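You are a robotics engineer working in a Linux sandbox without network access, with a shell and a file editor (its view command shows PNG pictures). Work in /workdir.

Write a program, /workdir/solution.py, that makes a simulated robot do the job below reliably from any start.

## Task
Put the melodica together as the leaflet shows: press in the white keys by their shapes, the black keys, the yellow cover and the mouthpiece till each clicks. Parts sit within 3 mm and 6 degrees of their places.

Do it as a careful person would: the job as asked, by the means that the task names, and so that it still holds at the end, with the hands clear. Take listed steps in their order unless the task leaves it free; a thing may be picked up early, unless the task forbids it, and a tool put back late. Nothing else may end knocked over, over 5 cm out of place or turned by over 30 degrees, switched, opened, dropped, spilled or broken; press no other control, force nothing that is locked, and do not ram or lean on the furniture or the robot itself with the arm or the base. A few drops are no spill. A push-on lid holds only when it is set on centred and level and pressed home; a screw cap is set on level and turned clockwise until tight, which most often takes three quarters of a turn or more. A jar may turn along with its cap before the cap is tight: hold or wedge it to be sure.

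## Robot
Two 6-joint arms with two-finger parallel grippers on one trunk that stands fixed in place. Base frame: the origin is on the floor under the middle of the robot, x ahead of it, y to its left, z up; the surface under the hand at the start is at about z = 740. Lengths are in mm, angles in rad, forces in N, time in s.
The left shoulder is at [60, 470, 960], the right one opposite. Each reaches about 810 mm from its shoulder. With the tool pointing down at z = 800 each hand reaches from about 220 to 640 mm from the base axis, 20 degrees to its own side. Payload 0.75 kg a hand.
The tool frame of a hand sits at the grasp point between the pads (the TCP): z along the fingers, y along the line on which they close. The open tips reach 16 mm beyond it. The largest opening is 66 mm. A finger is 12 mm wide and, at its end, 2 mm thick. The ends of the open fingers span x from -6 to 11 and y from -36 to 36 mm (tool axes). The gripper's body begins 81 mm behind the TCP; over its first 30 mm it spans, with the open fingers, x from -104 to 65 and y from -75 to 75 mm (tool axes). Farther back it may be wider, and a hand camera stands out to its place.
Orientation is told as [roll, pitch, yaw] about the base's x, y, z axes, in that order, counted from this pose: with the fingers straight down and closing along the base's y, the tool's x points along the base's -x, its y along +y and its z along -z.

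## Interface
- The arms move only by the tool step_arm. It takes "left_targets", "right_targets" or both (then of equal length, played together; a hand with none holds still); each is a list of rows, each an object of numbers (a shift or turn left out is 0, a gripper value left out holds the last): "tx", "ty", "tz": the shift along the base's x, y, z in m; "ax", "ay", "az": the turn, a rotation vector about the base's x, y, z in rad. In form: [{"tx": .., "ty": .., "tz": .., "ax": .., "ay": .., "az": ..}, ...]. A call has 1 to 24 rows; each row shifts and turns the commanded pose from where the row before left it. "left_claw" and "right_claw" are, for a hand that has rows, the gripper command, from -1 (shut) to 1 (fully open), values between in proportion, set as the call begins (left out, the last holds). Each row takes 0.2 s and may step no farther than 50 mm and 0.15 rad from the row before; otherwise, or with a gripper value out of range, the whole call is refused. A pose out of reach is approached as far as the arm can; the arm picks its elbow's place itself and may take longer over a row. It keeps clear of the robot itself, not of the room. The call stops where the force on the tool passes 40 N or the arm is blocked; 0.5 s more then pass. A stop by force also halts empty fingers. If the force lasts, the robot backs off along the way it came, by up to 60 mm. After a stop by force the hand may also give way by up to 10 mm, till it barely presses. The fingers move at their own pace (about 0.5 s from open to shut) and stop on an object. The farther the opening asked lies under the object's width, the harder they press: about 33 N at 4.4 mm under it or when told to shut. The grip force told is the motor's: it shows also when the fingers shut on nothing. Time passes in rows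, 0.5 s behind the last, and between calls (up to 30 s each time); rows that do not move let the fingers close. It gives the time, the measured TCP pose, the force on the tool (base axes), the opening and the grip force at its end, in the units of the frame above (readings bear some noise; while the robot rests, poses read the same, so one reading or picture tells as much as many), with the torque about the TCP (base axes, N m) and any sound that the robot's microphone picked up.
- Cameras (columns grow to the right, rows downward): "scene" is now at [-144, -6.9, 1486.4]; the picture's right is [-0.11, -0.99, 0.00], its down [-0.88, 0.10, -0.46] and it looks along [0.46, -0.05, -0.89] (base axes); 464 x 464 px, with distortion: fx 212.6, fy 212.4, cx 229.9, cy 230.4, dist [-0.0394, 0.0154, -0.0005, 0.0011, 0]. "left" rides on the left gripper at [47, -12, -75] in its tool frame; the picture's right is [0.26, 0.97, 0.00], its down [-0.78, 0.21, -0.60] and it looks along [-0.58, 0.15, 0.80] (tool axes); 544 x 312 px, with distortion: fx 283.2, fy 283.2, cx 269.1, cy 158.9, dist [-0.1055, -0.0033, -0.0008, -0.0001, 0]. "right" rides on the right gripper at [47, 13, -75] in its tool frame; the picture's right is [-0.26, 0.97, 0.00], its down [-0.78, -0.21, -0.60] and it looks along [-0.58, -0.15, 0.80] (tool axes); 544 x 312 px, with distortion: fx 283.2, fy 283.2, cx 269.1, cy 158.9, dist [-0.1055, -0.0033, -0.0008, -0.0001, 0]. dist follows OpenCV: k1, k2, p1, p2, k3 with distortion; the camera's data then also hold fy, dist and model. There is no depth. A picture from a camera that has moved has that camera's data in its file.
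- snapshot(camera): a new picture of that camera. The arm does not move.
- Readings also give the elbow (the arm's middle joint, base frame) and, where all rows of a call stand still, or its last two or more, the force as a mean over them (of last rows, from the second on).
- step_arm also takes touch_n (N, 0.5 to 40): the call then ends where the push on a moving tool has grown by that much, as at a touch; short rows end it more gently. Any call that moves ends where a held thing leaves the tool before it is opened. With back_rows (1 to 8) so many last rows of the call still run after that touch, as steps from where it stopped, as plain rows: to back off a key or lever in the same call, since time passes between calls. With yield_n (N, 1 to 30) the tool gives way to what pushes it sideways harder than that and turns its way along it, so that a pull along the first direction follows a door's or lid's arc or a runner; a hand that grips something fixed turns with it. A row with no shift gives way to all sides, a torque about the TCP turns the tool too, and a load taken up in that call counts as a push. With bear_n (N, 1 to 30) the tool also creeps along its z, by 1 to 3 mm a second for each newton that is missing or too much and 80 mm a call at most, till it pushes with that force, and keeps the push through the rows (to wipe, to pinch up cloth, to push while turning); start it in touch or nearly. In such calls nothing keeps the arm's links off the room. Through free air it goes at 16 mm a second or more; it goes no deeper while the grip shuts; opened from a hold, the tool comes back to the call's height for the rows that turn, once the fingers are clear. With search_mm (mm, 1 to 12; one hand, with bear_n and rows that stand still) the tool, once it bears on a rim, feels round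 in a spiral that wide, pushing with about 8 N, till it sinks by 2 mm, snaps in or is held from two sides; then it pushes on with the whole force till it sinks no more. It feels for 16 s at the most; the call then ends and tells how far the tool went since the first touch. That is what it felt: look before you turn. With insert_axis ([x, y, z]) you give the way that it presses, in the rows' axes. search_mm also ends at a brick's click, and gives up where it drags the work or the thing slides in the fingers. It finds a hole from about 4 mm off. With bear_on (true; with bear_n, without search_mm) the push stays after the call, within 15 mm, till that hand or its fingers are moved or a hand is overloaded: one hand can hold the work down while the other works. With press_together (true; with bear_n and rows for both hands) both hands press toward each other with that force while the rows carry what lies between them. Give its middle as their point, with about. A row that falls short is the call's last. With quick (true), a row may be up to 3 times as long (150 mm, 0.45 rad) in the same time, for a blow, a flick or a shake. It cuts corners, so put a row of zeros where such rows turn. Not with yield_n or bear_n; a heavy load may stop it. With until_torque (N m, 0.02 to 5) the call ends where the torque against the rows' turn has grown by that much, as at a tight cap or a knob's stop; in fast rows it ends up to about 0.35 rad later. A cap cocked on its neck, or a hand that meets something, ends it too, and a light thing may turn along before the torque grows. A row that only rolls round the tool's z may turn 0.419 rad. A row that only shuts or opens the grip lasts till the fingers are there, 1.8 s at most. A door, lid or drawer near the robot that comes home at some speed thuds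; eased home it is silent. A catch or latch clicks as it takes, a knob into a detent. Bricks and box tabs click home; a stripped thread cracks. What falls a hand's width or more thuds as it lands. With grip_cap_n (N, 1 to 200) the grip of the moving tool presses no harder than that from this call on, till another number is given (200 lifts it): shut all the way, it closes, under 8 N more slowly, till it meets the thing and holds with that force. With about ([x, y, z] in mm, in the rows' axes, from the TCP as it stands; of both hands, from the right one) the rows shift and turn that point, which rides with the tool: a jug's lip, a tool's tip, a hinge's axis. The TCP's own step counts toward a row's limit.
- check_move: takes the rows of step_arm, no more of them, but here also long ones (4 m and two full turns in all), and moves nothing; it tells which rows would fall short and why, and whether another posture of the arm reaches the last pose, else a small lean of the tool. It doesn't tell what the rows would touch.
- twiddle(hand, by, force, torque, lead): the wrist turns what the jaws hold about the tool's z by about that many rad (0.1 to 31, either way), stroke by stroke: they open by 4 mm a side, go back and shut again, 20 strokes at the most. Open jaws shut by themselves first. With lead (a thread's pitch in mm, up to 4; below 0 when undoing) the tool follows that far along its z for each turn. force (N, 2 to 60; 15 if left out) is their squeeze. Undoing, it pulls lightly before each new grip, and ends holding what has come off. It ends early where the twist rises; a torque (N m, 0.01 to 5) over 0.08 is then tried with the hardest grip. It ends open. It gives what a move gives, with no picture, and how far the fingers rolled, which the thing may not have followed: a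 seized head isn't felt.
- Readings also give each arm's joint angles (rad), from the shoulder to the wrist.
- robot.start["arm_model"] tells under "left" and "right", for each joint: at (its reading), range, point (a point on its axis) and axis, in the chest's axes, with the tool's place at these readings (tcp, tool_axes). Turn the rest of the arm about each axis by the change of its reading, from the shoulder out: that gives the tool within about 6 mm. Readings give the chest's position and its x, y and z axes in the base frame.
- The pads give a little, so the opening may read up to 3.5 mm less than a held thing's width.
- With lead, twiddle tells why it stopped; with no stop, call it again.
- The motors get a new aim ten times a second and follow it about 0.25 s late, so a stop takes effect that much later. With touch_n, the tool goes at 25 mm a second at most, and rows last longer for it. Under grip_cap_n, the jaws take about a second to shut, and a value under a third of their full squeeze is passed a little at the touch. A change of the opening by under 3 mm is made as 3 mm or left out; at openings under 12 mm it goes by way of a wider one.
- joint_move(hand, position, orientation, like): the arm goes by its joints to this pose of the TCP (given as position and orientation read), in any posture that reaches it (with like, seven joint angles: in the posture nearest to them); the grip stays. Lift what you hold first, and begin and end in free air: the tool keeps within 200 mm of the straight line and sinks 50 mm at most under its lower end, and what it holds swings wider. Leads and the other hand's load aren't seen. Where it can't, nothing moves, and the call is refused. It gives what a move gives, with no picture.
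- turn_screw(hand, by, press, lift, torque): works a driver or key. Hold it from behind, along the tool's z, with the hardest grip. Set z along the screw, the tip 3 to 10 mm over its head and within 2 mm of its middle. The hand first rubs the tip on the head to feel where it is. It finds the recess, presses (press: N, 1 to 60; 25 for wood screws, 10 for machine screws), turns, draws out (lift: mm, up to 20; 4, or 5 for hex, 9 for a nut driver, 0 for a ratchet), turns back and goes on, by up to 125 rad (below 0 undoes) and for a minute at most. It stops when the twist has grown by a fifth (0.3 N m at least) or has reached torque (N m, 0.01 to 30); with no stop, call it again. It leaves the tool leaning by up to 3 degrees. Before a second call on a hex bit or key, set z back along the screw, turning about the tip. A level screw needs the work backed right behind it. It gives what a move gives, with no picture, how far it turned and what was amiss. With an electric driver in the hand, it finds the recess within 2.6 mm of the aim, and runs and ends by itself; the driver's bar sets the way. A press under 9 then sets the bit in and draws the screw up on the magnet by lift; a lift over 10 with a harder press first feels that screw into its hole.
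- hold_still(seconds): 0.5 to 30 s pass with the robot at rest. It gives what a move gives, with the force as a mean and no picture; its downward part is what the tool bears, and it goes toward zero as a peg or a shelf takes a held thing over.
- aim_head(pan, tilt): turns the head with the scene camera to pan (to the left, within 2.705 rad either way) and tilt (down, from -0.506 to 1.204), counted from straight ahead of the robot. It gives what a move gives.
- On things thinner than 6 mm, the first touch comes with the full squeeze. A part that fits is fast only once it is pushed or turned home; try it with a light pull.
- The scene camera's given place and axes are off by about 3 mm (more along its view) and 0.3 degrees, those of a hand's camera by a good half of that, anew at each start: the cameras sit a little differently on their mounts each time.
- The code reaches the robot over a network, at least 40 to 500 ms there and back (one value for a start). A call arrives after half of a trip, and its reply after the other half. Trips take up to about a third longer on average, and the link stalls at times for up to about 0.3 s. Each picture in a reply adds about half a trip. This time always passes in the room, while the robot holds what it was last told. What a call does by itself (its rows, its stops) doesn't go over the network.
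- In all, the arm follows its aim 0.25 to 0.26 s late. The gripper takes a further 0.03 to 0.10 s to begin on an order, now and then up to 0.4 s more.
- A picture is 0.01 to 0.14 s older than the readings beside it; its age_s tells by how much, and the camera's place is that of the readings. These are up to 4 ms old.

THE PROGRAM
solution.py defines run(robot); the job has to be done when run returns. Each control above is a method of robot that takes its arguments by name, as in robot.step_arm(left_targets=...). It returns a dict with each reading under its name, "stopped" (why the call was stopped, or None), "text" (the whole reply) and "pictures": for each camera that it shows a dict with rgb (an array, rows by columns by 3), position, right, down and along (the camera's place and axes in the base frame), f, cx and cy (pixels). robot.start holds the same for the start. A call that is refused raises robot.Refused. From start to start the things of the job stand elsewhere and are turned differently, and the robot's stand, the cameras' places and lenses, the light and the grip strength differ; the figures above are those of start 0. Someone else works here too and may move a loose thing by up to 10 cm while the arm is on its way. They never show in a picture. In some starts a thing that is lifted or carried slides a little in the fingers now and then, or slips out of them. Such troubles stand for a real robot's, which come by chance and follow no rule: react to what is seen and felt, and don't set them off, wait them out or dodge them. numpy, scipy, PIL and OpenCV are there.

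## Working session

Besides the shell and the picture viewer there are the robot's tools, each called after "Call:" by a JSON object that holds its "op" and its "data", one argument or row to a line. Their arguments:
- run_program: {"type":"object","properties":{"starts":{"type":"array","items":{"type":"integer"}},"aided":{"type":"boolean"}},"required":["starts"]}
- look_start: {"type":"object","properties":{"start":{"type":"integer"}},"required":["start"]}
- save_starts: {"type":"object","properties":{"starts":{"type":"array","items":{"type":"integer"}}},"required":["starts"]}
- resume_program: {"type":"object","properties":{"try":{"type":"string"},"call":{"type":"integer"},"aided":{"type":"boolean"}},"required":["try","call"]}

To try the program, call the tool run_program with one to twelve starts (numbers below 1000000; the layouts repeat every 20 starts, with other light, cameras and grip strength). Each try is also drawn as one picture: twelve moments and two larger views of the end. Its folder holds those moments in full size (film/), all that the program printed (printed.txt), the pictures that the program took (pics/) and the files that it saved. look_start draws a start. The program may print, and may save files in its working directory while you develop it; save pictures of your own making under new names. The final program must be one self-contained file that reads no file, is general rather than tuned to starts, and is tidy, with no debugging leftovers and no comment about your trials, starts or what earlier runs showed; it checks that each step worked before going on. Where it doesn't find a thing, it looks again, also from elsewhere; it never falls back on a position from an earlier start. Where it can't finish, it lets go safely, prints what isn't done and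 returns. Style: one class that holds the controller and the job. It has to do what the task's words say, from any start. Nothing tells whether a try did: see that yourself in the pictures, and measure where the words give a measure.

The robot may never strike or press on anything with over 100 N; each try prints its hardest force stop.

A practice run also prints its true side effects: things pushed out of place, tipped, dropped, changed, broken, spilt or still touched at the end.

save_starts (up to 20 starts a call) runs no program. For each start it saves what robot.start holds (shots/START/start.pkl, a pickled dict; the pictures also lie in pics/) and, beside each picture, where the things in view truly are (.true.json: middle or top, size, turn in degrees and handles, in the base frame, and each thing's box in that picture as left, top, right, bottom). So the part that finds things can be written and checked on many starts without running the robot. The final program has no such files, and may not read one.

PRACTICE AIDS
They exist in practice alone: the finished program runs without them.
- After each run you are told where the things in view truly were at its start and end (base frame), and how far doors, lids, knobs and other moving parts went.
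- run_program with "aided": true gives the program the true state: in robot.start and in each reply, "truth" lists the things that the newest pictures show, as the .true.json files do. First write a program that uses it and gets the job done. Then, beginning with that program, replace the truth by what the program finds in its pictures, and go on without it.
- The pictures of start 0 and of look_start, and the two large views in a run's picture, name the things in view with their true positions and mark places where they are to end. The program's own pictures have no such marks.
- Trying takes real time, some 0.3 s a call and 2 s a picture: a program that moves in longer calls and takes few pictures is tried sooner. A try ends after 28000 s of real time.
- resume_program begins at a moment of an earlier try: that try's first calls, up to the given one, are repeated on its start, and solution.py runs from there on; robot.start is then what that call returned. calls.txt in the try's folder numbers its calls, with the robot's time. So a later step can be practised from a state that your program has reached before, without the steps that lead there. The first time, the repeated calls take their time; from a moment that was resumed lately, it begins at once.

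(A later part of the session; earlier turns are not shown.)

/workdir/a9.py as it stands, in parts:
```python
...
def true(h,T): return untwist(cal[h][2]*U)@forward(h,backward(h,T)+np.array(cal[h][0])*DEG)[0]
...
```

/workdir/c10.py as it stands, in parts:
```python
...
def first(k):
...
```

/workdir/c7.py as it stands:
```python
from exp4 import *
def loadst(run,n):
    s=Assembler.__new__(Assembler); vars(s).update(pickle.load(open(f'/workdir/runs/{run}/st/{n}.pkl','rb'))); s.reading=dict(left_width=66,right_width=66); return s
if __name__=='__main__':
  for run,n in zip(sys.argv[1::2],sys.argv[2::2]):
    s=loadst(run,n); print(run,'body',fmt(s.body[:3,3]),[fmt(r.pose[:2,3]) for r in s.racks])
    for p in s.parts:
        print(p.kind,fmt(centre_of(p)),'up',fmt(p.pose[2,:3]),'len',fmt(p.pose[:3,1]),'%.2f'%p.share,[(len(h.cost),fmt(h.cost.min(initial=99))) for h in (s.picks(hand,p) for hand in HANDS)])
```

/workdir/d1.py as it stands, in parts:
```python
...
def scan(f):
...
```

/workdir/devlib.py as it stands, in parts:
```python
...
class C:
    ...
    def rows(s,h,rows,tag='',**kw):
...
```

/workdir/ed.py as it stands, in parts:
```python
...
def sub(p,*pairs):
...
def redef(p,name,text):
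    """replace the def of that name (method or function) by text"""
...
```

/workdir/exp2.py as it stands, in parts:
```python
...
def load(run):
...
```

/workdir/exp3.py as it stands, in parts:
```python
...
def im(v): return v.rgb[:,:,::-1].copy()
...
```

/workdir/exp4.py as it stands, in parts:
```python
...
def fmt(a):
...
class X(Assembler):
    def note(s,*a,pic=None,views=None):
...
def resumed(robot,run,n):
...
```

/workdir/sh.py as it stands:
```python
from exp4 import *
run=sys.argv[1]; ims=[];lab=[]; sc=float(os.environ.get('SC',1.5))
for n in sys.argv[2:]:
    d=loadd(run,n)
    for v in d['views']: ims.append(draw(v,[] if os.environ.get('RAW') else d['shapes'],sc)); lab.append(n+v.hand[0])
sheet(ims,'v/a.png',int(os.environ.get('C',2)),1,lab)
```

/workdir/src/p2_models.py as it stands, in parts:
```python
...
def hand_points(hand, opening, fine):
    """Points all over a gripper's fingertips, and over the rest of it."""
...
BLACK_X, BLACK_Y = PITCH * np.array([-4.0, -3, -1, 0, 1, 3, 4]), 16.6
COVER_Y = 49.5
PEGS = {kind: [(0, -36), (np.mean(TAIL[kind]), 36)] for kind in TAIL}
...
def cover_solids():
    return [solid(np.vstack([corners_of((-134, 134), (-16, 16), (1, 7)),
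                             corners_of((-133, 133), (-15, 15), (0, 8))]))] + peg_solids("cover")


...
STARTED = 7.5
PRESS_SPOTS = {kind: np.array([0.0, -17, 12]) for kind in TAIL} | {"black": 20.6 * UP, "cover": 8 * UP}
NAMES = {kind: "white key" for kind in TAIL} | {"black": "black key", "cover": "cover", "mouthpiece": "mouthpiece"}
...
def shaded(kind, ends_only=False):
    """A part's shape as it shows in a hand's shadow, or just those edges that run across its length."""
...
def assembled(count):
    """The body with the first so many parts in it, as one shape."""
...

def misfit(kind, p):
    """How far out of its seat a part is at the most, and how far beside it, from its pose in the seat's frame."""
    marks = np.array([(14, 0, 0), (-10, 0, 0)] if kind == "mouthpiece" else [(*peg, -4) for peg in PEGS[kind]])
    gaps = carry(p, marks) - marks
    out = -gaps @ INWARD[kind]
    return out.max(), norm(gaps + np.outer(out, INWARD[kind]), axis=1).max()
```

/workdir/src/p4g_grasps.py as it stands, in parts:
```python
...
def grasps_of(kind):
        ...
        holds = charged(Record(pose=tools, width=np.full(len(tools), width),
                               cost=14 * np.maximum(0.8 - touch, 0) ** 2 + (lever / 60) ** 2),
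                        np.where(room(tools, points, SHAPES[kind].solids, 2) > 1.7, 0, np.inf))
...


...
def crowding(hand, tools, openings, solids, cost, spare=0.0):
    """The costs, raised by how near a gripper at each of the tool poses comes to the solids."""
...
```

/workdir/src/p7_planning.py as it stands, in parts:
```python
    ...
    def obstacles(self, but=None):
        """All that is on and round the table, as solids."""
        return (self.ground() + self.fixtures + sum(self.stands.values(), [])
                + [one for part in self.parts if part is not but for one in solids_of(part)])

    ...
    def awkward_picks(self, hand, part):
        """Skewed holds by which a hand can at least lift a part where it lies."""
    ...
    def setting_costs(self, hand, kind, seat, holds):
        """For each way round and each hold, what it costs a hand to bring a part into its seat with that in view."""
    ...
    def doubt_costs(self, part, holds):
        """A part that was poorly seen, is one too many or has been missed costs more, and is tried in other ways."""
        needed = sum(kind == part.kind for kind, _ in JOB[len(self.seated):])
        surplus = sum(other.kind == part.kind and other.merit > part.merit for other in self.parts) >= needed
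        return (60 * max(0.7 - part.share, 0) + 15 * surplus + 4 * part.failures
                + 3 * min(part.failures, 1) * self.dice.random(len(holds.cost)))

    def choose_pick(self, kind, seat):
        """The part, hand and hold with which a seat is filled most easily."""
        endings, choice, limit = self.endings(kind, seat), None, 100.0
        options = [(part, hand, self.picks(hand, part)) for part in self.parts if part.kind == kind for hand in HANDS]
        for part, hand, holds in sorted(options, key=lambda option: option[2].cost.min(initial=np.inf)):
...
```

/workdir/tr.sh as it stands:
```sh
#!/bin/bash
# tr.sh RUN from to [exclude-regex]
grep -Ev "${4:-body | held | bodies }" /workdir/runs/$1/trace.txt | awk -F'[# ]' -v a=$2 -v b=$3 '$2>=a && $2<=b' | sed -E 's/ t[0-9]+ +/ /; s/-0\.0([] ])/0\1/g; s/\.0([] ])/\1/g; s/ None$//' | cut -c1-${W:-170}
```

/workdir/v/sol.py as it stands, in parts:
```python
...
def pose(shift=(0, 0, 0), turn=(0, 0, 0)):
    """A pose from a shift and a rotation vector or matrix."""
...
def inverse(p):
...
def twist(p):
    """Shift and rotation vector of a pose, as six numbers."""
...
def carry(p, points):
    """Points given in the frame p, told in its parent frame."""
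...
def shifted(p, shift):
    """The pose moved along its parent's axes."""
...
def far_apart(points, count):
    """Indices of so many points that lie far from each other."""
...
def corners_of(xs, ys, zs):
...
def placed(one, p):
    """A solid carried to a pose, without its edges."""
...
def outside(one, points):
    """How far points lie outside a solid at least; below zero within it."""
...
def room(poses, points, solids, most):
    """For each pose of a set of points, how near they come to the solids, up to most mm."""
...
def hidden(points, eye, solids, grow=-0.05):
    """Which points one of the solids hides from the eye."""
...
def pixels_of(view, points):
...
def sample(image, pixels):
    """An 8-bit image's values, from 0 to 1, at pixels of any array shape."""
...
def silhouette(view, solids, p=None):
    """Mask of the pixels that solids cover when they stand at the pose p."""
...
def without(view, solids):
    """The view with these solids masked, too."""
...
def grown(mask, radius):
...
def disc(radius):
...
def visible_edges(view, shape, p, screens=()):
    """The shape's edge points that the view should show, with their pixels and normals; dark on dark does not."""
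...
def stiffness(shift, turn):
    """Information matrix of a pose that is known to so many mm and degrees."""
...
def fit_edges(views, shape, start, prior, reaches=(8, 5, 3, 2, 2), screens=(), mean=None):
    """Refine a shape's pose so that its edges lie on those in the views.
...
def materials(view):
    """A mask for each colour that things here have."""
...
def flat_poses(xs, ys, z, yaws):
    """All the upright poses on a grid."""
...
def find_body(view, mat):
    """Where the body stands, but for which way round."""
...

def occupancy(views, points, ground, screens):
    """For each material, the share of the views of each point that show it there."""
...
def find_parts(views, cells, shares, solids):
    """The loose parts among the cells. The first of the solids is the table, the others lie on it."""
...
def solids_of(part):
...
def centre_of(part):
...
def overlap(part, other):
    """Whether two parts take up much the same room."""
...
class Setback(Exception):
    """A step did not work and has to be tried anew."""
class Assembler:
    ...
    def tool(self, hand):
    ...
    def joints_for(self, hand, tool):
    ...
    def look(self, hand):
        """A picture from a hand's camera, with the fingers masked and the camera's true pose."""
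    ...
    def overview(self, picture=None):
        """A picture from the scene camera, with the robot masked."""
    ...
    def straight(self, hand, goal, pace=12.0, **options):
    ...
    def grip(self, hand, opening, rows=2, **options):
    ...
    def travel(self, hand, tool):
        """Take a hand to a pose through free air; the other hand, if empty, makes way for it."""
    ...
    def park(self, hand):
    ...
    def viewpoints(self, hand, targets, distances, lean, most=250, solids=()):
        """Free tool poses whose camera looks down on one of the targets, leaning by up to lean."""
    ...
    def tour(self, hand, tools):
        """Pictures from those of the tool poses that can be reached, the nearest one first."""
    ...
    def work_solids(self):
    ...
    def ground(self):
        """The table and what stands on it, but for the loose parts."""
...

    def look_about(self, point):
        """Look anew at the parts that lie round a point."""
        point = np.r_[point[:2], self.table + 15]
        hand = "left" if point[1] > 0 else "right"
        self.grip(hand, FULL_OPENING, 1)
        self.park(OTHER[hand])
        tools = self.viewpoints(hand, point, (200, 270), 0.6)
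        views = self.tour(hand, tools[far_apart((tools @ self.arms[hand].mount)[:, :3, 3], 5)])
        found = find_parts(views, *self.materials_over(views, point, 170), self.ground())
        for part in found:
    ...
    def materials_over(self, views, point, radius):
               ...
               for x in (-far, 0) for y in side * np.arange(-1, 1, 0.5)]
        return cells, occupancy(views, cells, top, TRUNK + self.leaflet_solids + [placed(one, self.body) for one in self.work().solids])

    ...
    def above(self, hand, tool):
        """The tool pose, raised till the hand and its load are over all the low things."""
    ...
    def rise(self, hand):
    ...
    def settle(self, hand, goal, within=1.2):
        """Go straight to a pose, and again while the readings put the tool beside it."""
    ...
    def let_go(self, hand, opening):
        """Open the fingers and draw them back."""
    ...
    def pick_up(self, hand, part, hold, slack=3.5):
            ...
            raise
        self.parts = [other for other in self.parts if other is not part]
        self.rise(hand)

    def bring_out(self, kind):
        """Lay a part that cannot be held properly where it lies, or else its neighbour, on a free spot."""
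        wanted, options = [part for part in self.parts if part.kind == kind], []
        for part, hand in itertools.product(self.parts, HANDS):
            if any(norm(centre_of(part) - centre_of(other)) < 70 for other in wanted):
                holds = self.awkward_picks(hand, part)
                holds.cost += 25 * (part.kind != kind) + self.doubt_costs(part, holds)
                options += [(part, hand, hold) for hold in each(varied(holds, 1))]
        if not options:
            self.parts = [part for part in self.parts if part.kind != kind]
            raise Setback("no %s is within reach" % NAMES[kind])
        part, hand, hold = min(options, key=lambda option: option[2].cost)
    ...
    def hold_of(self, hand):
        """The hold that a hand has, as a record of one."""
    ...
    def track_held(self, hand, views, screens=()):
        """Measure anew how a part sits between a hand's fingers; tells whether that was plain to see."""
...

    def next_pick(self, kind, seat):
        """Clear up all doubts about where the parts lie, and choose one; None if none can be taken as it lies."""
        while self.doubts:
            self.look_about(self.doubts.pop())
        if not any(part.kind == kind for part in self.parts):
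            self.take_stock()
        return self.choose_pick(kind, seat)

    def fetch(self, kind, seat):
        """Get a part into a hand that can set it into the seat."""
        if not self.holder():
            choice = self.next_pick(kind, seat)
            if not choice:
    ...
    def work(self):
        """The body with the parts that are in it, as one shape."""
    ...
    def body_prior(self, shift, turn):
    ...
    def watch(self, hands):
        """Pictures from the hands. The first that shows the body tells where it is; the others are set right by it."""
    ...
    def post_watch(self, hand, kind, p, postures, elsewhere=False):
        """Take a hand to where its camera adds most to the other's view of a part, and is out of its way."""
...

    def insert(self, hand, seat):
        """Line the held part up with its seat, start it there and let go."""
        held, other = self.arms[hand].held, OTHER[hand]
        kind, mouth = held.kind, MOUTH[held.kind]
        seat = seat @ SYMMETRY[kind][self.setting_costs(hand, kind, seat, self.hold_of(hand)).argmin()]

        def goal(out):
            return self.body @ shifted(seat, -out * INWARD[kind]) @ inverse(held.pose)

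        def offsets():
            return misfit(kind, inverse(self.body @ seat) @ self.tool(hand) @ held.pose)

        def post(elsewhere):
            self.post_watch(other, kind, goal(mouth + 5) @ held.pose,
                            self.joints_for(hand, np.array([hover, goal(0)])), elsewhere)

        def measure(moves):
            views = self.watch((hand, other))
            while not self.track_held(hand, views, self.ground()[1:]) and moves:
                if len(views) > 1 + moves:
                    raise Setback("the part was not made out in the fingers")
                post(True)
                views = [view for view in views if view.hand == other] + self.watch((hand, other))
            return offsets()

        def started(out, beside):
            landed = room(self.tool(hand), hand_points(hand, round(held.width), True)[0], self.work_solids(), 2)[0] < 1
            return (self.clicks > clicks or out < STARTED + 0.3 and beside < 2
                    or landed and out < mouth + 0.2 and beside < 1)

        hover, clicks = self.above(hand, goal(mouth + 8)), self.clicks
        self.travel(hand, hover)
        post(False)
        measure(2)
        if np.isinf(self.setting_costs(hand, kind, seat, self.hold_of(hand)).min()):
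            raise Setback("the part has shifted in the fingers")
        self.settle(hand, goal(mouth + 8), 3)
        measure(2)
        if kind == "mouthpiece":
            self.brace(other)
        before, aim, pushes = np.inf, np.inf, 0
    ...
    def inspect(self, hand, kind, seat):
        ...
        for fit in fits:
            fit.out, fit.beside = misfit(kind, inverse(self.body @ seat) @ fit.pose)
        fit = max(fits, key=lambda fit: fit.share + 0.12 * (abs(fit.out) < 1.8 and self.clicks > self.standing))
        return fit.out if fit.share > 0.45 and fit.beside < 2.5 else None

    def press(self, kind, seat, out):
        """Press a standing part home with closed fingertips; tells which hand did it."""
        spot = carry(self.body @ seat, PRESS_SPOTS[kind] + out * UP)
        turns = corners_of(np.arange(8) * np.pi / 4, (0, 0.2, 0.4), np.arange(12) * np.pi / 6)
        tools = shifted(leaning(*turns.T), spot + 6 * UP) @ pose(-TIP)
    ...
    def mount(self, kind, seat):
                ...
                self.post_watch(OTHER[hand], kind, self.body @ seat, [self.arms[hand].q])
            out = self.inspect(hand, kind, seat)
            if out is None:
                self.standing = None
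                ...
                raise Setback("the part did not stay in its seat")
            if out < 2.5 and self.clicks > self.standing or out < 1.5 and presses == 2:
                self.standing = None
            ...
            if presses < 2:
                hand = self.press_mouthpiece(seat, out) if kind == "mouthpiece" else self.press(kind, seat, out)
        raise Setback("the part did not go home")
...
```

```bash
cd /workdir; grep -h "PICK cover" runs/02[78]*/trace.txt; for r in runs/02[78]*; do awk '/MARK 17/{f=1} /MARK 18/{f=0} f&&/inspect/' $r/trace.txt; done; python - <<'EOF'
import json,glob
for f in glob.glob('shots/*/pics/*.true.json'):
    d=json.load(open(f)); d=d if isinstance(d,list) else d.get('things',d)
    for t in d:
        if isinstance(t,dict) and ('cover' in t['name'] or 'mouth' in t['name']): print(f,t)
EOF
python - <<'EOF'
import pickle
d=pickle.load(open('/workdir/runs/020_start5/scan.pkl','rb'))
print([t for t in d['things'] if 'key' not in t['name']])
EOF
python sh.py 028_start0 1121
```

```text
#954 t1484 PICK cover right [266.7 6.1 760.9] [-0.0 -0.0 1.0] 4.79 ([-43.0 0.0 2.0] [0.7 0.0 -0.7])
#985 t1748 PICK cover right [307.0 14.7 760.0] [0.0 -0.0 1.0] 4.41 ([-43.0 0.0 2.0] [0.3 0.0 -1.0])
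#1007 t1286 PICK cover right [270.3 2.8 760.3] [0.0 0.0 1.0] 4.43 ([43.0 0.0 3.3] [0.0 0.0 -1.0])
#963 t1262 PICK cover right [282.4 -106.4 760.1] [0.0 0.0 1.0] 3.19 ([43.0 0.0 3.3] [0.0 0.0 -1.0])
#978 t1462 PICK cover left [229.0 61.5 761.2] [-0.0 0.0 1.0] 7.53 ([-43.0 0.0 3.3] [0.0 0.0 -1.0])
#1026 t1552 PICK cover right [372.2 -36.0 760.8] [-0.0 0.0 1.0] 5.61 ([43.0 0.0 2.0] [-0.7 0.0 -0.7])
#987 t1530 inspect 0.79 312 1.84 0.60 [-0.1 0.2 1.7 0.2 -0.1 -0.2]
#998 t1549 inspect 0.77 308 1.67 0.74 [-0.2 0.6 1.2 0.1 -0.2 -0.0]
#1017 t1805 inspect 0.91 255 1.37 1.02 [-0.1 0.5 1.2 -0.2 -0.1 0.3]
#1121 t1408 inspect 0.88 306 2.21 0.17 [0.0 0.1 1.5 -0.2 -0.3 -0.0]
#992 t1303 inspect 0.66 353 0.78 0.52 [-0.2 0.4 0.1 0.1 -0.3 0.1]
#1014 t1510 inspect 0.85 285 0.81 1.07 [-0.5 0.4 0.6 -0.0 0.1 -0.3]
#1092 t1635 inspect 0.81 360 2.24 0.77 [-0.0 0.6 1.8 -0.0 -0.2 0.1]
#1104 t1657 inspect 0.84 225 1.81 0.90 [0.2 0.6 1.5 -0.3 -0.1 -0.2]
[{'name': 'melodica body', 'centre': [422.0, 69.0, 758.0], 'size': [270.0, 133.0, 37.0], 'yaw': 96.0, 'tilt': 0, 'foot_top_z': [740.0, 776.0]}]
```

View /workdir/v/a.png

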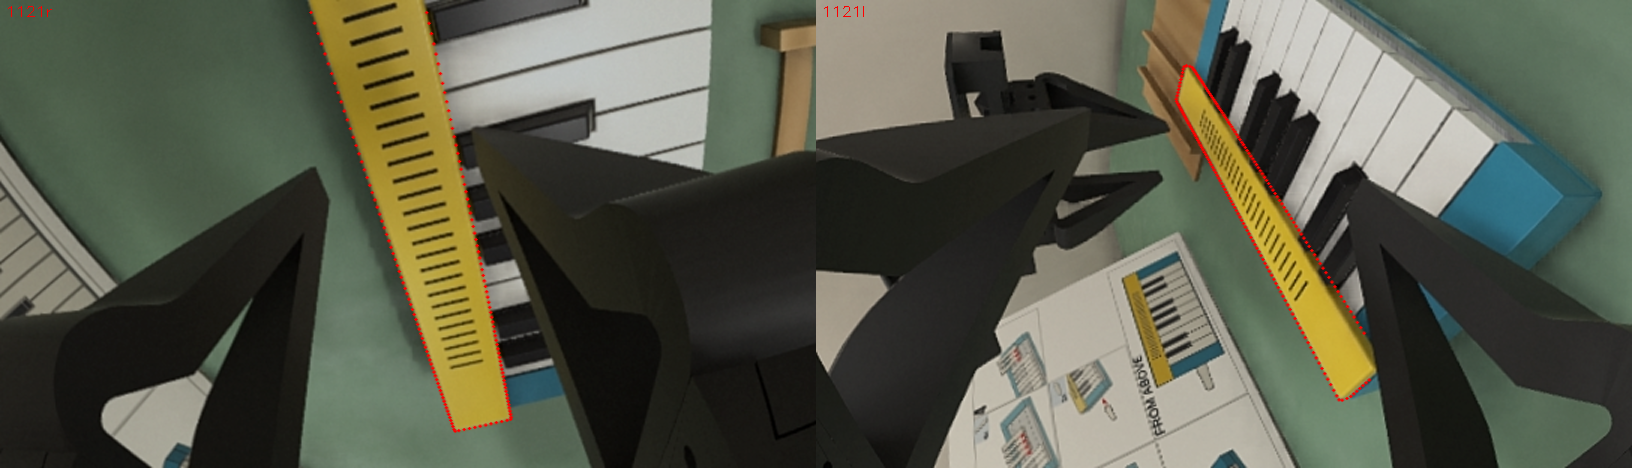

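```bash
cd /workdir; cat > solution.py <<'EOF'
import sys; sys.path.insert(0,'/workdir')
from exp4 import *
def run(robot):
    s=resumed(robot,'028_start0',1121); s.seated=s.seated[:17]; s.standing=-1; kind,seat=JOB[17]; out={}
    s.park('left'); s.park('right'); s.grip('right',66); T={}
    for h,x in (('left',-125),('right',125)):
        t=s.viewpoints(h,carry(s.body@seat,(x,0,0)),(105,150),1.3,1500); c=t@s.arms[h].mount; t=t[np.argsort(c[:,2,3])[:12]]; T[h]=t[far_apart((t@s.arms[h].mount)[:,:3,3],3)]
    def scan(tag):
        out[tag]=[]
        for h in HANDS: s.grip(h,66); out[tag]+=s.tour(h,T[h]); s.park(h)
    scan('a')
    for x in (-110,110):
        dev.PRESS_SPOTS['cover']=np.array([x,0,8.]); s.press(kind,seat,1.5)
    scan('b'); pickle.dump((out,s.body),open('cov.pkl','wb'))
EOF
```

```text
(no output)
```

Call:
{"op": "resume_program", "data": {
  "try": "028_start0",
  "call": 1121
}}

```text
start 0: the program ran to its end; ended at 1501 s after 56 calls; force stops 2, the hardest at 41 N; side effects: none; picture: runs/029_start0/film.png
truly, at the start (base frame, mm): melodica body middle [430.0, -65.0, 758.0], turned -94.0 degrees; white melodica key middle [348.0, -378.0, 758.0], turned -90.0 degrees; white melodica key middle [348.0, -243.0, 758.0], turned -90.0 degrees; white melodica key middle [488.0, -333.0, 758.0], turned -90.0 degrees; white melodica key middle [373.0, -497.0, 750.0], turned 67.0 degrees; white melodica key middle [348.0, -288.0, 758.0], turned -90.0 degrees; white melodica key middle [488.0, -378.0, 758.0], turned -90.0 degrees; white melodica key middle [488.0, -243.0, 758.0], turned -90.0 degrees; white melodica key middle [348.0, -333.0, 758.0], turned -90.0 degrees; white melodica key middle [505.0, -489.0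, 753.0], turned 12.0 degrees; white melodica key middle [488.0, -288.0, 758.0], turned -90.0 degrees; black melodica key middle [612.0, 443.0, 748.0], turned 76.0 degrees; black melodica key middle [567.0, 380.0, 762.0], turned -58.0 degrees; black melodica key middle [288.0, 209.0, 745.0], turned 2.0 degrees; black melodica key middle [531.0, 143.0, 745.0], turned 113.0 degrees; black melodica key middle [703.0, 405.0, 749.0], turned 40.0 degrees
truly, at the end (base frame, mm): melodica body middle [405.0, -74.0, 758.0], turned -96.0 degrees; white melodica key middle [392.0, -126.0, 765.0], turned -96.0 degrees; white melodica key middle [405.0, 2.0, 766.0], turned -96.0 degrees; white melodica key middle [394.0, -105.0, 766.0], turned -96.0 degrees; white melodica key middle [407.0, 23.0, 765.0], turned -96.0 degrees; white melodica key middle [397.0, -84.0, 766.0], turned -96.0 degrees; white melodica key middle [399.0, -62.0, 766.0], turned -96.0 degrees; white melodica key middle [403.0, -19.0, 765.0], turned -96.0 degrees; white melodica key middle [401.0, -41.0, 765.0], turned -96.0 degrees; white melodica key middle [390.0, -148.0, 766.0], turned -96.0 degrees; white melodica key middle [388.0, -169.0, 765.0], turned -96.0 degrees; black melodica key middle [421.0, -75.0, 770.0], turned -96.0 degrees; black melodica key middle [429.0, 10.0, 770.0], turned -96.0 degrees; black melodica key middle [423.0, -54.0, 770.0], turned -96.0 degrees; black melodica key middle [419.0, -97.0, 770.0], turned -96.0 degrees; black melodica key middle [412.0, -161.0, 770.0], turned -96.0 degrees
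```

```bash
cd /workdir; cut -c1-110 runs/029_start0/trace.txt; cat > d4.py <<'EOF'
from exp4 import *
out,body=pickle.load(open('runs/029_start0/cov.pkl','rb')); kind,seat=JOB[17]; rows=[]
for tag,V in out.items():
    b=max((fit_edges(V,assembled(18),st,stiffness((10,10,.2),(.06,.06,4)),(14,9,5,3,2)) for st in body@flat_poses((-8,0,8),(-16,-8,0,8),0,[0])),key=lambda f:f.share).pose
    print(tag,'body',fmt(twist(inverse(body)@b)*U))
    for v in V:
        f=fit_edges([v],assembled(17),b,stiffness(.6,.2),(4,3,2),[placed(o,b@seat) for o in SHAPES[kind].solids]); v.pose=b@inverse(f.pose)@v.pose
    f=fit_edges(V,shaded(kind),b@seat,stiffness(3,2),(8,5,3,2),[placed(o,b) for o in assembled(17).solids]); print(tag,f.share,fmt(twist(inverse(b@seat)@f.pose)*U))
    rows.append(np.hstack([cv2.resize(cv2.getRectSubPix(im(v),(130,100),tuple(map(float,pixels_of(v,carry(b@seat,[(-125*SIDE[v.hand],0,0)]))[0]))),None,fx=2,fy=2,interpolation=cv2.INTER_CUBIC) for v in V]))
cv2.imwrite('v/a.png',np.vstack(rows))
EOF
python d4.py
```

```text
#1146 t1450 push 12 0 [0.2 0.2 0.7] None
#1147 t1452 push 17 0 [0.1 0.3 0.2] None
#1148 t1454 push 23 0 [0.3 1.5 0.2] None
#1149 t1456 UPSET stopped in row 6 (left hand): the force on the tool passed its limit at 40 N (the readings a
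#1149 t1456 push 30 0 [0.3 1.5 -0.2] stopped in row 6 (left hand): the force on the tool passed its limit at 4
#1156 t1467 push 12 0 [0.1 0.1 -0.0] None
#1157 t1469 push 17 0 [1.9 0.1 0.1] None
#1158 t1471 push 23 0 [2.1 0.1 -0.1] None
#1159 t1473 UPSET stopped in row 7 (right hand): the force on the tool passed its limit at 41 N (the readings 
#1159 t1473 push 30 0 [0.8 -0.3 -0.1] stopped in row 7 (right hand): the force on the tool passed its limit at
a body [0.0 0.2 -0.0 0.0 0.0 -0.0]
a 0.7907088791425685 [0.6 0.5 0.5 -0.8 -0.1 -0.0]
b body [2.8 1.4 -0.0 0.0 -0.0 -0.2]
b 0.7928284454426561 [0.6 0.5 0.5 -1.2 -0.1 -0.0]
```

View /workdir/v/a.png

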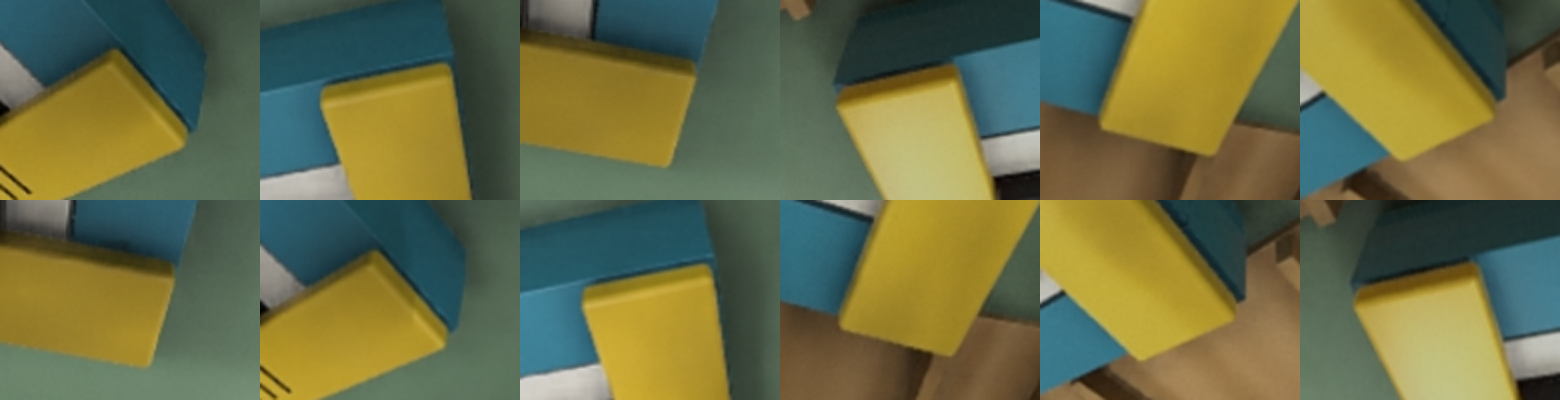

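```bash
cd /workdir; cat > slides.py <<'EOF'
import sys,re,glob,numpy as np
for r in sorted(glob.glob('/workdir/runs/%s*/trace.txt'%sys.argv[1])):
    last=''; o=[]
    for l in open(r):
        w=l.split()
        if w[2]=='held':
            t=np.array(re.search(r'\[(.*)\]',l)[1].split(),float)
            if last not in('push','line') and (np.abs(t).max()>3 or float(w[4])<.55): o.append('%s<%s %s %s'%(w[0],last,w[4],t[[0,2,4]]))
        if w[2] not in('body','bodies','held'): last=w[2]
    print(r.split('/')[-2],*o,sep='; ')
EOF
python slides.py '02[78]'
```

```text
027_start0; #735<grip 0.61 [0.3 0.4 3.7]
027_start1; #563<off 0.54 [ 1.5  0.3 -1.2]; #652<CHAIN 0.48 [-0.  -0.5  0.5]; #655<off 0.60 [2.9 4.1 0.2]; #796<grip 0.65 [-12.9  -7.5  -0.3]; #802<CHAIN 0.73 [11.8  6.2  1.7]; #837<grip 0.52 [-0.6  1.2  1.2]; #841<CHAIN 0.51 [ 0.1 -0.1  0.3]; #849<CHAIN 0.54 [ 0.1 -0.2  0.2]; #862<grip 0.59 [ 2.8 -4.2  0.8]; #868<CHAIN 0.54 [-0.3 -1.5  2.2]; #871<off 0.39 [-0.1  0.2 -0. ]; #874<off 0.47 [-0.5  0.1  0.7]
027_start3; #269<grip 0.82 [-4.3 -1.7  0.6]; #272<CHAIN 0.46 [-13.7  -3.4  -2.6]; #274<CHAIN 0.40 [-0.4  0.1  0.1]; #297<CHAIN 0.66 [ 9.6 -9.6 -0.8]; #300<CHAIN 0.80 [ 3.6 -2.9 -0.6]; #692<off 0.53 [ 0.1 -0.1  0.3]; #807<grip 0.69 [-2.8 -3.2  0.4]; #910<CHAIN 0.48 [-0.1  0.2  0.1]; #923<grip 0.46 [-6.1  1.5 27.4]; #926<CHAIN 0.75 [ -2.5  -2.7 -24.6]; #956<grip 0.43 [ 2.7 -0.5  0.3]; #961<CHAIN 0.69 [ 2.8 -4.8  9.5]
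027_start7; #239<CHAIN 0.85 [-0.2  0.5 -4.3]; #298<CHAIN 0.74 [-0.5 -0.1 -3.1]; #580<off 0.53 [1.2 0.1 0.9]; #634<off 0.52 [ 1.1  0.3 -0.5]; #910<CHAIN 0.86 [1.2 0.2 4.2]
028_start0; #664<grip 0.52 [-0.1  1.2  3.6]; #670<CHAIN 0.88 [-0.2 -0.7 -3.1]; #801<grip 0.43 [-0.1 -1.6  0.2]
028_start11; #276<CHAIN 0.77 [-0.4  0.6 -4.6]; #390<CHAIN 0.83 [ 0.3 -0.2 -3.7]; #776<CHAIN 0.86 [-0.9  1.9 -3.2]
028_start15
028_start7; #144<CHAIN 0.80 [-0.9  0.7  3.5]; #586<grip 0.52 [ 0.5 -0.1  0.1]; #747<CHAIN 0.95 [-0.   1.5 -3.7]; #874<CHAIN 0.45 [0.1 0.4 1.1]
```

```bash
cd /workdir; cat > /tmp/e.py <<'EOF'
from ed import *
sub('p2','COVER_Y = 49.5','COVER_Y = 49.8','(-16, 16), (1, 7)),','(-16, 16), (1, 7.4)),','(-15, 15), (0, 8))]','(-15, 15), (0, 8.4))]','"cover": 8 * UP','"cover": 8.4 * UP')
redef('p2','misfit','''
def misfit(kind, p):
    """From a part's pose in its seat's frame: how far out each peg is, and the most that one is out and beside."""
    marks = np.array([(14, 0, 0), (-10, 0, 0)] if kind == "mouthpiece" else [(*peg, -4) for peg in PEGS[kind]])
    gaps = carry(p, marks) - marks
    outs = -gaps @ INWARD[kind]
    return Record(outs=outs, out=outs.max(), beside=norm(gaps + np.outer(outs, INWARD[kind]), axis=1).max())
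''')
sub('p4g','''(lever / 60) ** 2),''','''(lever / (20 if kind == "cover" else 60)) ** 2),''')
redef('p4','occupancy','''
def table_materials(view, top, screens):
    """A view's materials, with a mask of where it shows the table's top."""
    return materials(view) | {"shown": view.clear * silhouette(view, top) * (1 - grown(silhouette(view, screens), 3))}


def foreign_materials(view, count, body):
    """A view's materials but for those of the body and the parts in it; pale on pale shows by its edges alone."""
    masks, own = materials(view), np.zeros_like(view.clear)
    for kind, name in (("black", "dark"), ("cover", "yellow")):
        solids = [placed(one, seat) for other, seat in JOB[:count] if other == kind for one in SHAPES[kind].solids]
        own |= grown(silhouette(view, solids, body), 2)
        masks[name] = cv2.morphologyEx(masks[name] * (1 - own), cv2.MORPH_OPEN, disc(2))
    own[tuple(np.round(visible_edges(view, assembled(count), body).pixels[:, ::-1]).astype(int).T)] = 1
    edges = cv2.Canny(cv2.GaussianBlur(view.rgb, (0, 0), 0.8), 20, 45) * (1 - grown(own | (view.clear == 0), 3))
    masks["pale"] *= grown(edges > 0, 3) | (1 - grown(silhouette(view, assembled(count).solids, body), 2))
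    return masks | {"shown": view.clear}


def occupancy(views, points, masks_of, screens=()):
    """For each material, the share of the views of each point that show it there."""
    counts = collections.defaultdict(lambda: np.zeros(len(points), np.float32))
    for view in views:
        near = np.flatnonzero(((points - view.pose[:3, 3]) ** 2).sum(1) < 430 ** 2)
        pixels, masks = pixels_of(view, points[near]), masks_of(view)
        shown = (sample(masks["shown"], pixels) > 0.99) & ~hidden(points[near], view.pose[:3, 3], screens)
        for name, mask in masks.items():
            counts[name][near[shown]] += sample(mask, pixels[shown])
    return {name: counts[name] / np.maximum(counts["shown"], 1) for name in ("yellow", "dark", "pale", "wood")}
''')
sub('p6','''        return cells, occupancy(views, cells, top, TRUNK + self.leaflet_solids + [placed(one, self.body) for one in self.work().solids])''',
'''        screens = TRUNK + self.leaflet_solids + self.work_solids()
        return cells, occupancy(views, cells, lambda view: table_materials(view, top, screens))

    def search_body(self):
        """Look for a missing part that lies on the body or leans on it."""
        views = [view for hand in HANDS for view in self.views_round(hand, carry(self.body, BODY_Z * UP), 4)]
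        self.note("search", views=views)
        self.body = fit_edges(views, self.work(), self.body, reaches=(14, 9, 5, 3, 2), **self.body_prior(4, 2)).pose
        cells = carry(self.body, corners_of(np.arange(-190, 190, 3), np.arange(-120, 120, 3), np.arange(4, 62, 4)))
        cells = cells[np.min([outside(one, cells) for one in self.work_solids() + self.leaflet_solids], 0) > 3]
        shares = occupancy([without(view, TRUNK + self.leaflet_solids) for view in views], cells,
                           lambda view: foreign_materials(view, len(self.seated), self.body), self.ground()[1:5])
        known = self.parts + [Record(kind=part.kind, pose=self.body @ part.pose) for part in self.seated]
        found = find_parts(views, cells, shares, self.ground())
        self.note("  found", *[(p.kind, carry(inverse(self.body), centre_of(p)), p.share, p.merit) for p in found])
        for part in found:
            if self.missing(part.kind) > 0 and not any(overlap(part, other) for other in known):
                self.parts.append(part)

    def missing(self, kind):
        """How many parts of a kind are neither in the body nor known to lie anywhere."""
        return sum(other == kind for other, _ in JOB) - sum(part.kind == kind for part in self.seated + self.parts)

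    def on_body(self, part):
        x, y, z = np.abs(carry(inverse(self.body) @ part.pose, SHAPES[part.kind].points)).T
        return ((x < 133) & (y < 63) & (z > PLATE_Z)).any()''',
'''        hand = "left" if point[1] > 0 else "right"
        self.grip(hand, FULL_OPENING, 1)
        self.park(OTHER[hand])
        tools = self.viewpoints(hand, point, (200, 270), 0.6)
        views = self.tour(hand, tools[far_apart((tools @ self.arms[hand].mount)[:, :3, 3], 5)])
''','''        views = self.views_round("left" if point[1] > 0 else "right", point, 5)
''',
'''    def look_about(self, point):''','''    def views_round(self, hand, point, count):
        """So many pictures of a point, from different sides."""
        self.grip(hand, FULL_OPENING, 1)
        self.park(OTHER[hand])
        tools = self.viewpoints(hand, point, (200, 270), 0.6)
        return self.tour(hand, tools[far_apart((tools @ self.arms[hand].mount)[:, :3, 3], count)])

    def look_about(self, point):''')
sub('p7','''        """All that is on and round the table, as solids."""''','''        """All that is on and round the table, as solids; what lies loose on the body is always taken off first."""''',
'for part in self.parts if part is not but for one in solids_of(part)])','for part in self.parts if part is not but and not self.on_body(part) for one in solids_of(part)])',
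'''        needed = sum(kind == part.kind for kind, _ in JOB[len(self.seated):])
        surplus = sum(other.kind == part.kind and other.merit > part.merit for other in self.parts) >= needed
''','''        surplus = sum(other.kind == part.kind and other.merit < part.merit for other in self.parts) < -self.missing(part.kind)
''',
'''    def choose_pick(''','''    def wanted(self, kind):
        """The parts of which one is to be taken next."""
        return [part for part in self.parts if self.on_body(part)] or [part for part in self.parts if part.kind == kind]

    def choose_pick(''','for part in self.parts if part.kind == kind for hand in HANDS]','for part in self.wanted(kind) if part.kind == kind for hand in HANDS]')
sub('p8','''        wanted, options = [part for part in self.parts if part.kind == kind], []
        for part, hand in itertools.product(self.parts, HANDS):
            if any(norm(centre_of(part) - centre_of(other)) < 70 for other in wanted):
                holds = self.awkward_picks(hand, part)
                holds.cost += 25 * (part.kind != kind) + self.doubt_costs(part, holds)
''','''        wanted, options = self.wanted(kind), []
        for part, hand in itertools.product(self.parts, HANDS):
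            gap = min((norm(centre_of(part) - centre_of(other)) for other in wanted), default=np.inf)
            if gap < 70:
                holds = self.awkward_picks(hand, part)
                holds.cost += 25 * (gap > 0) + self.doubt_costs(part, holds)
''','''            self.parts = [part for part in self.parts if part.kind != kind]
''','''            self.forget(wanted)
''','''        self.parts = [other for other in self.parts if other is not part]
        self.rise(hand)
''','''        self.forget([part])
        self.rise(hand)

    def forget(self, parts):
        self.parts = [part for part in self.parts if all(part is not other for other in parts)]
''')
redef('p8','next_pick','''
    def next_pick(self, kind, seat):
        """Clear up all doubts about where the parts lie, and choose one; None if none can be taken as it lies."""
        if self.doubts or not self.wanted(kind):
            self.forget([part for part in self.parts if self.on_body(part)])
            while self.doubts:
                self.look_about(self.doubts.pop())
            for search in (self.search_body, self.take_stock):
                if self.missing(kind) > 0:
                    search()
        return self.choose_pick(kind, seat)
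''')
redef('p9','insert','''
    def insert(self, hand, seat):
        """Line the held part up with its seat, start it there and let go."""
        held, other = self.arms[hand].held, OTHER[hand]
        kind, mouth = held.kind, MOUTH[held.kind]
        seat = seat @ SYMMETRY[kind][self.setting_costs(hand, kind, seat, self.hold_of(hand)).argmin()]

        def goal(out):
            return self.body @ shifted(seat, -out * INWARD[kind]) @ inverse(held.pose)

        def offsets():
            return misfit(kind, inverse(self.body @ seat) @ self.tool(hand) @ held.pose)

        def post(elsewhere):
            self.post_watch(other, kind, goal(mouth + 5) @ held.pose,
                            self.joints_for(hand, np.array([hover, goal(0)])), elsewhere)

        def measure(moves):
            views = self.watch((hand, other))
            while not self.track_held(hand, views, self.ground()[1:]) and moves:
                if len(views) > 1 + moves:
                    raise Setback("the part was not made out in the fingers")
                post(True)
                views = [view for view in views if view.hand == other] + self.watch((hand, other))
            self.note("  off", offsets().outs, offsets().beside, twist(inverse(self.body @ seat) @ self.tool(hand) @ held.pose) * U)
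            return offsets()

        def at_mouth(off):
            return off.out < mouth + 1.7 and off.beside < 1.3 or off.out < mouth - 0.2 and off.beside < 2.5

        def started(off):
            landed = room(self.tool(hand), hand_points(hand, round(held.width), True)[0], self.work_solids(), 2)[0] < 1
            return (self.clicks > clicks or off.out < STARTED + 0.3 and off.beside < 2
                    or landed and off.out < mouth + 0.2 and off.beside < 1
                    or off.outs.min() < STARTED - 2 and off.out < mouth + 1.3 and off.beside < 1.4)

        hover, clicks = self.above(hand, goal(mouth + 8)), self.clicks
        self.travel(hand, hover)
        post(False)
        measure(2)
        if np.isinf(self.setting_costs(hand, kind, seat, self.hold_of(hand)).min()):
            raise Setback("the part has shifted in the fingers")
        self.settle(hand, goal(mouth + 8), 3)
        measure(2)
        if kind == "mouthpiece":
            self.brace(other)
        before, aim, pushes = np.inf, np.inf, 0
        for _ in range(30):
            off = measure(0) if aim < mouth + 2 else offsets()
            if at_mouth(off) and not started(off):
                pushes += 1
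                self.push(self.ways_in(hand, kind), FORCES[:min(1 + pushes, 3)], max(off.out - 5, 0))
                off = measure(0)
            if started(off) or pushes == 4:
                break
            onward = off.beside < 1.1 and off.out < before - 1.5
            aim, before = (max(off.out - 5.5, mouth - 1.5), off.out) if onward else (mouth + 5.5, np.inf)
            self.note("  line", off.out, off.beside, aim)
            self.straight(hand, goal(aim), 6, free=aim > mouth + 3.5)
        if not started(off):
            self.straight(hand, goal(mouth + 8), 6, free=False)
            raise Setback("the part did not find its seat")
        self.standing = clicks
        if self.clicks == clicks and np.ptp(off.outs) < 3:
            free = np.isfinite(crowding(hand, goal(0)[None], held.width, self.obstacles(), np.zeros(1))[0])
            if free or off.out > STARTED - 1:
                self.push(self.ways_in(hand, kind), FORCES if free and kind == "mouthpiece" else FORCES[1:2 + free])
        self.let_go(hand, held.width + 6)
''')
sub('p9','''            fit.out, fit.beside = misfit(kind, inverse(self.body @ seat) @ fit.pose)''','''            vars(fit).update(vars(misfit(kind, inverse(self.body @ seat) @ fit.pose)))''',
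'return fit.out if fit.share > 0.45 and fit.beside < 2.5 else None','return fit if fit.share > 0.45 and fit.beside < 2.5 else None',
'''    def press(self, kind, seat, out):
        """Press a standing part home with closed fingertips; tells which hand did it."""
        spot = carry(self.body @ seat, PRESS_SPOTS[kind] + out * UP)
''','''    def press(self, kind, seat, outs):
        """Press a standing part home with closed fingertips, a slanting cover at its high end; tells which hand did it."""
        spot = PRESS_SPOTS[kind] + outs.max() * UP
        if kind == "cover" and np.ptp(outs) > 2:
            spot[0] = 0.7 * PEGS[kind][outs.argmax()][0]
        spot = carry(self.body @ seat, spot)
''',
'''            out = self.inspect(hand, kind, seat)
            if out is None:''','''            off = self.inspect(hand, kind, seat)
            if not off or presses == 2 and off.out > MOUTH[kind] - 1:''',
'if out < 2.5 and self.clicks > self.standing or out < 1.5 and presses == 2:','if off.out < 2.5 and self.clicks > self.standing or off.out < 1.5 and presses == 2:',
'self.press_mouthpiece(seat, out) if kind == "mouthpiece" else self.press(kind, seat, out)','self.press_mouthpiece(seat, off.out) if kind == "mouthpiece" else self.press(kind, seat, off.outs)')
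EOF
PYTHONPATH=. python /tmp/e.py; ./tr.sh 028_start11 990 1030 "xx" | cut -c1-150; grep -h "slide" runs/028*/trace.txt
```

```text
#992 body 0.59 [-1 -0.2 0 0.1 0 0]
#992 bodies ((0.61 974) (0.60 1156)) [0 0.9 0.2 0.1 0 0]
#992 inspect 0.66 353 0.78 0.52 [-0.2 0.4 0.1 0.1 -0.3 0.1]
#992 MARK 18 cpu 141.86
#999 slide right [6.6 -2.2 0.6 0 0 -0.3] [6.7 -2.7 0.2 -0.1 0 -0.3] 30.80 32
#1011 SETBACK the body was not made out
#1011 MARK 18 cpu 150.96
#1011 PICK mouthpiece left [272.9 152.1 756.5] [0 0 1] 7.49 ([-39 -0.3 -0.9] [0 -0.3 -0.9]) ([-9 0 3] [0.5 0 0.9])
#1014 take left 0.98 46 7.02 [0.4 -0.2 0 0 0.2 -0.1]
#1017 take left 0.97 98 12.04 [0.3 -0.1 0.3 -0.1 0.7 0]
#1020 grip [0 0.3 0.6 -0.1 0 0] 15.30 16
#1022 held left 0.86 38 4.18 [0.2 0 0.1 0 -1.7 -0.3]
#1022 CHAIN left 6.84 ([-39.2 -0.5 -1.5] [0 -0.3 -0.9]) ([-9 0 3] [0.5 0 0.9])
#1024 held left 0.80 38 3.99 [0.2 -0.1 0.2 0 0.2 -0.2]
#1028 take right 0.91 61 10.91 [1.1 0.9 -1.3 0.9 2.1 1.4]
#1131 t1425 slide right [-8.2 24.2 -0.2 0.0 0.0 1.4] [-8.6 22.9 -0.2 0.0 -0.0 1.4] 8.20 9.00
#298 t395 slide right [12.7 -14.2 -0.2 -0.0 -0.1 0.9] [13.3 -13.8 0.1 0.1 -0.0 0.8] 8.40 9.40
#424 t558 slide right [9.7 -9.4 0.2 0.0 0.0 -0.5] [9.7 -9.6 0.1 -0.0 0.1 -0.3] 8.40 9.40
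#950 t1239 slide right [8.9 -14.5 0.2 0.0 -0.1 -1.2] [9.5 -12.6 -0.2 0.3 -0.0 -0.9] 8.40 9.00
#999 t1313 slide right [6.6 -2.2 0.6 -0.0 -0.0 -0.3] [6.7 -2.7 0.2 -0.1 0.0 -0.3] 30.80 32
#429 t658 slide left [9.1 12.7 -0.2 0.0 0.0 -1.0] [9.3 11.6 0.2 -0.1 0.2 -0.7] 8.40 9.40
#1022 t1526 slide left [3.0 26.3 0.2 -0.0 -0.0 -1.6] [4.6 23.7 0.1 0.1 -0.0 -1.4] 8.20 9.00
#779 t1154 slide right [-4.6 22.9 0.1 -0.0 0.0 -0.3] [-7.3 19.8 0.1 -0.2 -0.0 -0.1] 8.30 9.00
```

```bash
cd /workdir; cat > d5.py <<'EOF'
from exp4 import *
from c7 import loadst
from PIL import Image
def loadpic(f):
    j=json.load(open(f[:-4]+'.json')); j['rgb']=np.array(Image.open(f).convert('RGB')); return j
def pics(run,a,b): return sorted([f for f in glob.glob(f'/workdir/runs/{run}/pics/*.png') if a<=int(os.path.basename(f).split('_')[0])<=b],key=lambda f:int(os.path.basename(f).split('_')[0]))
def lookf(s,f):
    h=f[:-4].split('_')[-1]; s.robot=Record(snapshot=lambda camera:dict(pictures={h:loadpic(f)})); return s.look(h)
if __name__=='__main__':
    s=loadst('028_start11',1011); F=pics('028_start11',1000,1011); print(F)
    for h in HANDS: s.arms[h].q=REST[h]
    p=find_body(s.overview(loadpic(F[0])),s.mat); print(fmt(twist(inverse(s.body)@p)*U))
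    V=[lookf(s,f) for f in F[1:]]; f=fit_edges(V,s.work(),s.body,stiffness((10,10,.2),(.06,.06,4)),(12,8,5,3,2)); print(f.share,fmt(twist(inverse(s.body)@f.pose)*U))
EOF
python d5.py
```

```text
['/workdir/runs/028_start11/pics/1000_left.png']
[2.3 74.9 0.4 0.0 0.0 -27.8]Traceback (most recent call last):
  File "/workdir/d5.py", line 13, in <module>
    V=[lookf(s,f) for f in F[1:]]; f=fit_edges(V,s.work(),s.body,stiffness((10,10,.2),(.06,.06,4)),(12,8,5,3,2)); print(f.share,fmt(twist(inverse(s.body)@f.pose)*U))
                                     ~~~~~~~~~^^^^^^^^^^^^^^^^^^^^^^^^^^^^^^^^^^^^^^^^^^^^^^^^^^^^^^^^^^^^^^^^^^
  File "<all>", line 686, in fit_edges
    rows, offset, weight = (np.concatenate([getattr(one, name) for one in found])
    ^^^^^^^^^^^^^^^^^^^^
  File "<all>", line 686, in <genexpr>
    rows, offset, weight = (np.concatenate([getattr(one, name) for one in found])
                            ~~~~~~~~~~~~~~^^^^^^^^^^^^^^^^^^^^^^^^^^^^^^^^^^^^^^^
ValueError: need at least one array to concatenate
```

```bash
cd /workdir; ls runs/028_start11/pics/*.png | wc -l; ls runs/028_start11/pics/ | grep png | sort -n | tail -50 | tr '\n' ' '; grep -n "^#100[0-9]\|^#101[01]" runs/028_start11/texts.txt | cut -c1-100; sed -n '999,1012p' runs/028_start11/calls.txt | cut -c1-100; du -sh runs; df -h /workdir | tail -1
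```

```text
388
975_right.png 980_right.png 981_left.png 984_right.png 985_left.png 988_right.png 989_left.png 991_right.png 992_left.png 994_right.png 995_left.png 999_right.png 1000_left.png 1014_scene.png 1016_right.png 1018_right.png 1021_right.png 1024_right.png 1027_right.png 1033_right.png 1036_right.png 1037_left.png 1039_right.png 1040_left.png 1043_right.png 1044_left.png 1049_right.png 1050_left.png 1064_scene.png 1066_right.png 1068_right.png 1070_right.png 1073_left.png 1076_left.png 1081_left.png 1083_left.png 1087_right.png 1090_right.png 1096_right.png 1102_right.png 1103_left.png 1105_right.png 1106_left.png 1112_right.png 1113_left.png 1116_right.png 1117_left.png 1126_right.png 1127_left.png 1130_scene.png 15097:#1000 step_arm {'right_targets': 3, 'right_claw': 0.33333333333333326}
15121:#1001 step_arm {'right_targets': 7}
15143:#1002 step_arm {'right_targets': 1, 'right_claw': 1.0}
15167:#1003 step_arm {'left_targets': 11, 'quick': True}
15189:#1004 step_arm {'right_targets': 11, 'quick': True}
15211:#1005 snapshot {'camera': 'scene'}
15213:#1006 step_arm {'right_targets': 11, 'quick': True}
15235:#1007 snapshot {'camera': 'right'}
15237:#1008 step_arm {'right_targets': 9, 'quick': True}
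15259:#1009 snapshot {'camera': 'right'}
15261:#1010 step_arm {'right_targets': 18, 'quick': True}
15283:#1011 snapshot {'camera': 'right'}
999 1313.4 s step_arm
1000 1314.7 s step_arm
1001 1316.7 s step_arm
1002 1317.7 s step_arm
1003 1320.4 s step_arm
1004 1323.2 s step_arm
1005 1323.3 s snapshot
1006 1326.1 s step_arm
1007 1326.1 s snapshot
1008 1328.6 s step_arm
1009 1328.6 s snapshot
1010 1332.8 s step_arm
1011 1332.9 s snapshot
1012 1345.9 s step_arm
2.6G	runs
/dev/vda        252G  4.1G   78G   5% /
```

```bash
cd /workdir; sed -i "s/'028_start11',1000,1011/'028_start11',1064,1070/" d5.py; cat >> d5.py <<'EOF'
    v=s.overview(loadpic(F[0])); c=tuple(map(float,pixels_of(v,s.body[None,:3,3])[0])); a=im(v); b=a.copy(); b[materials(v)['teal']>0]=(0,0,255)
    cv2.imwrite('v/a.png',np.hstack([cv2.resize(cv2.getRectSubPix(x,(160,110),c),None,fx=3,fy=3,interpolation=cv2.INTER_NEAREST) for x in (a,b)]))
EOF
python d5.py | tail -2
```

```text
[30.6 42.3 0.4 0.0 0.0 -29.4]
0.7880225520955249 [0.4 -0.5 -0.2 0.1 0.0 0.1]
```

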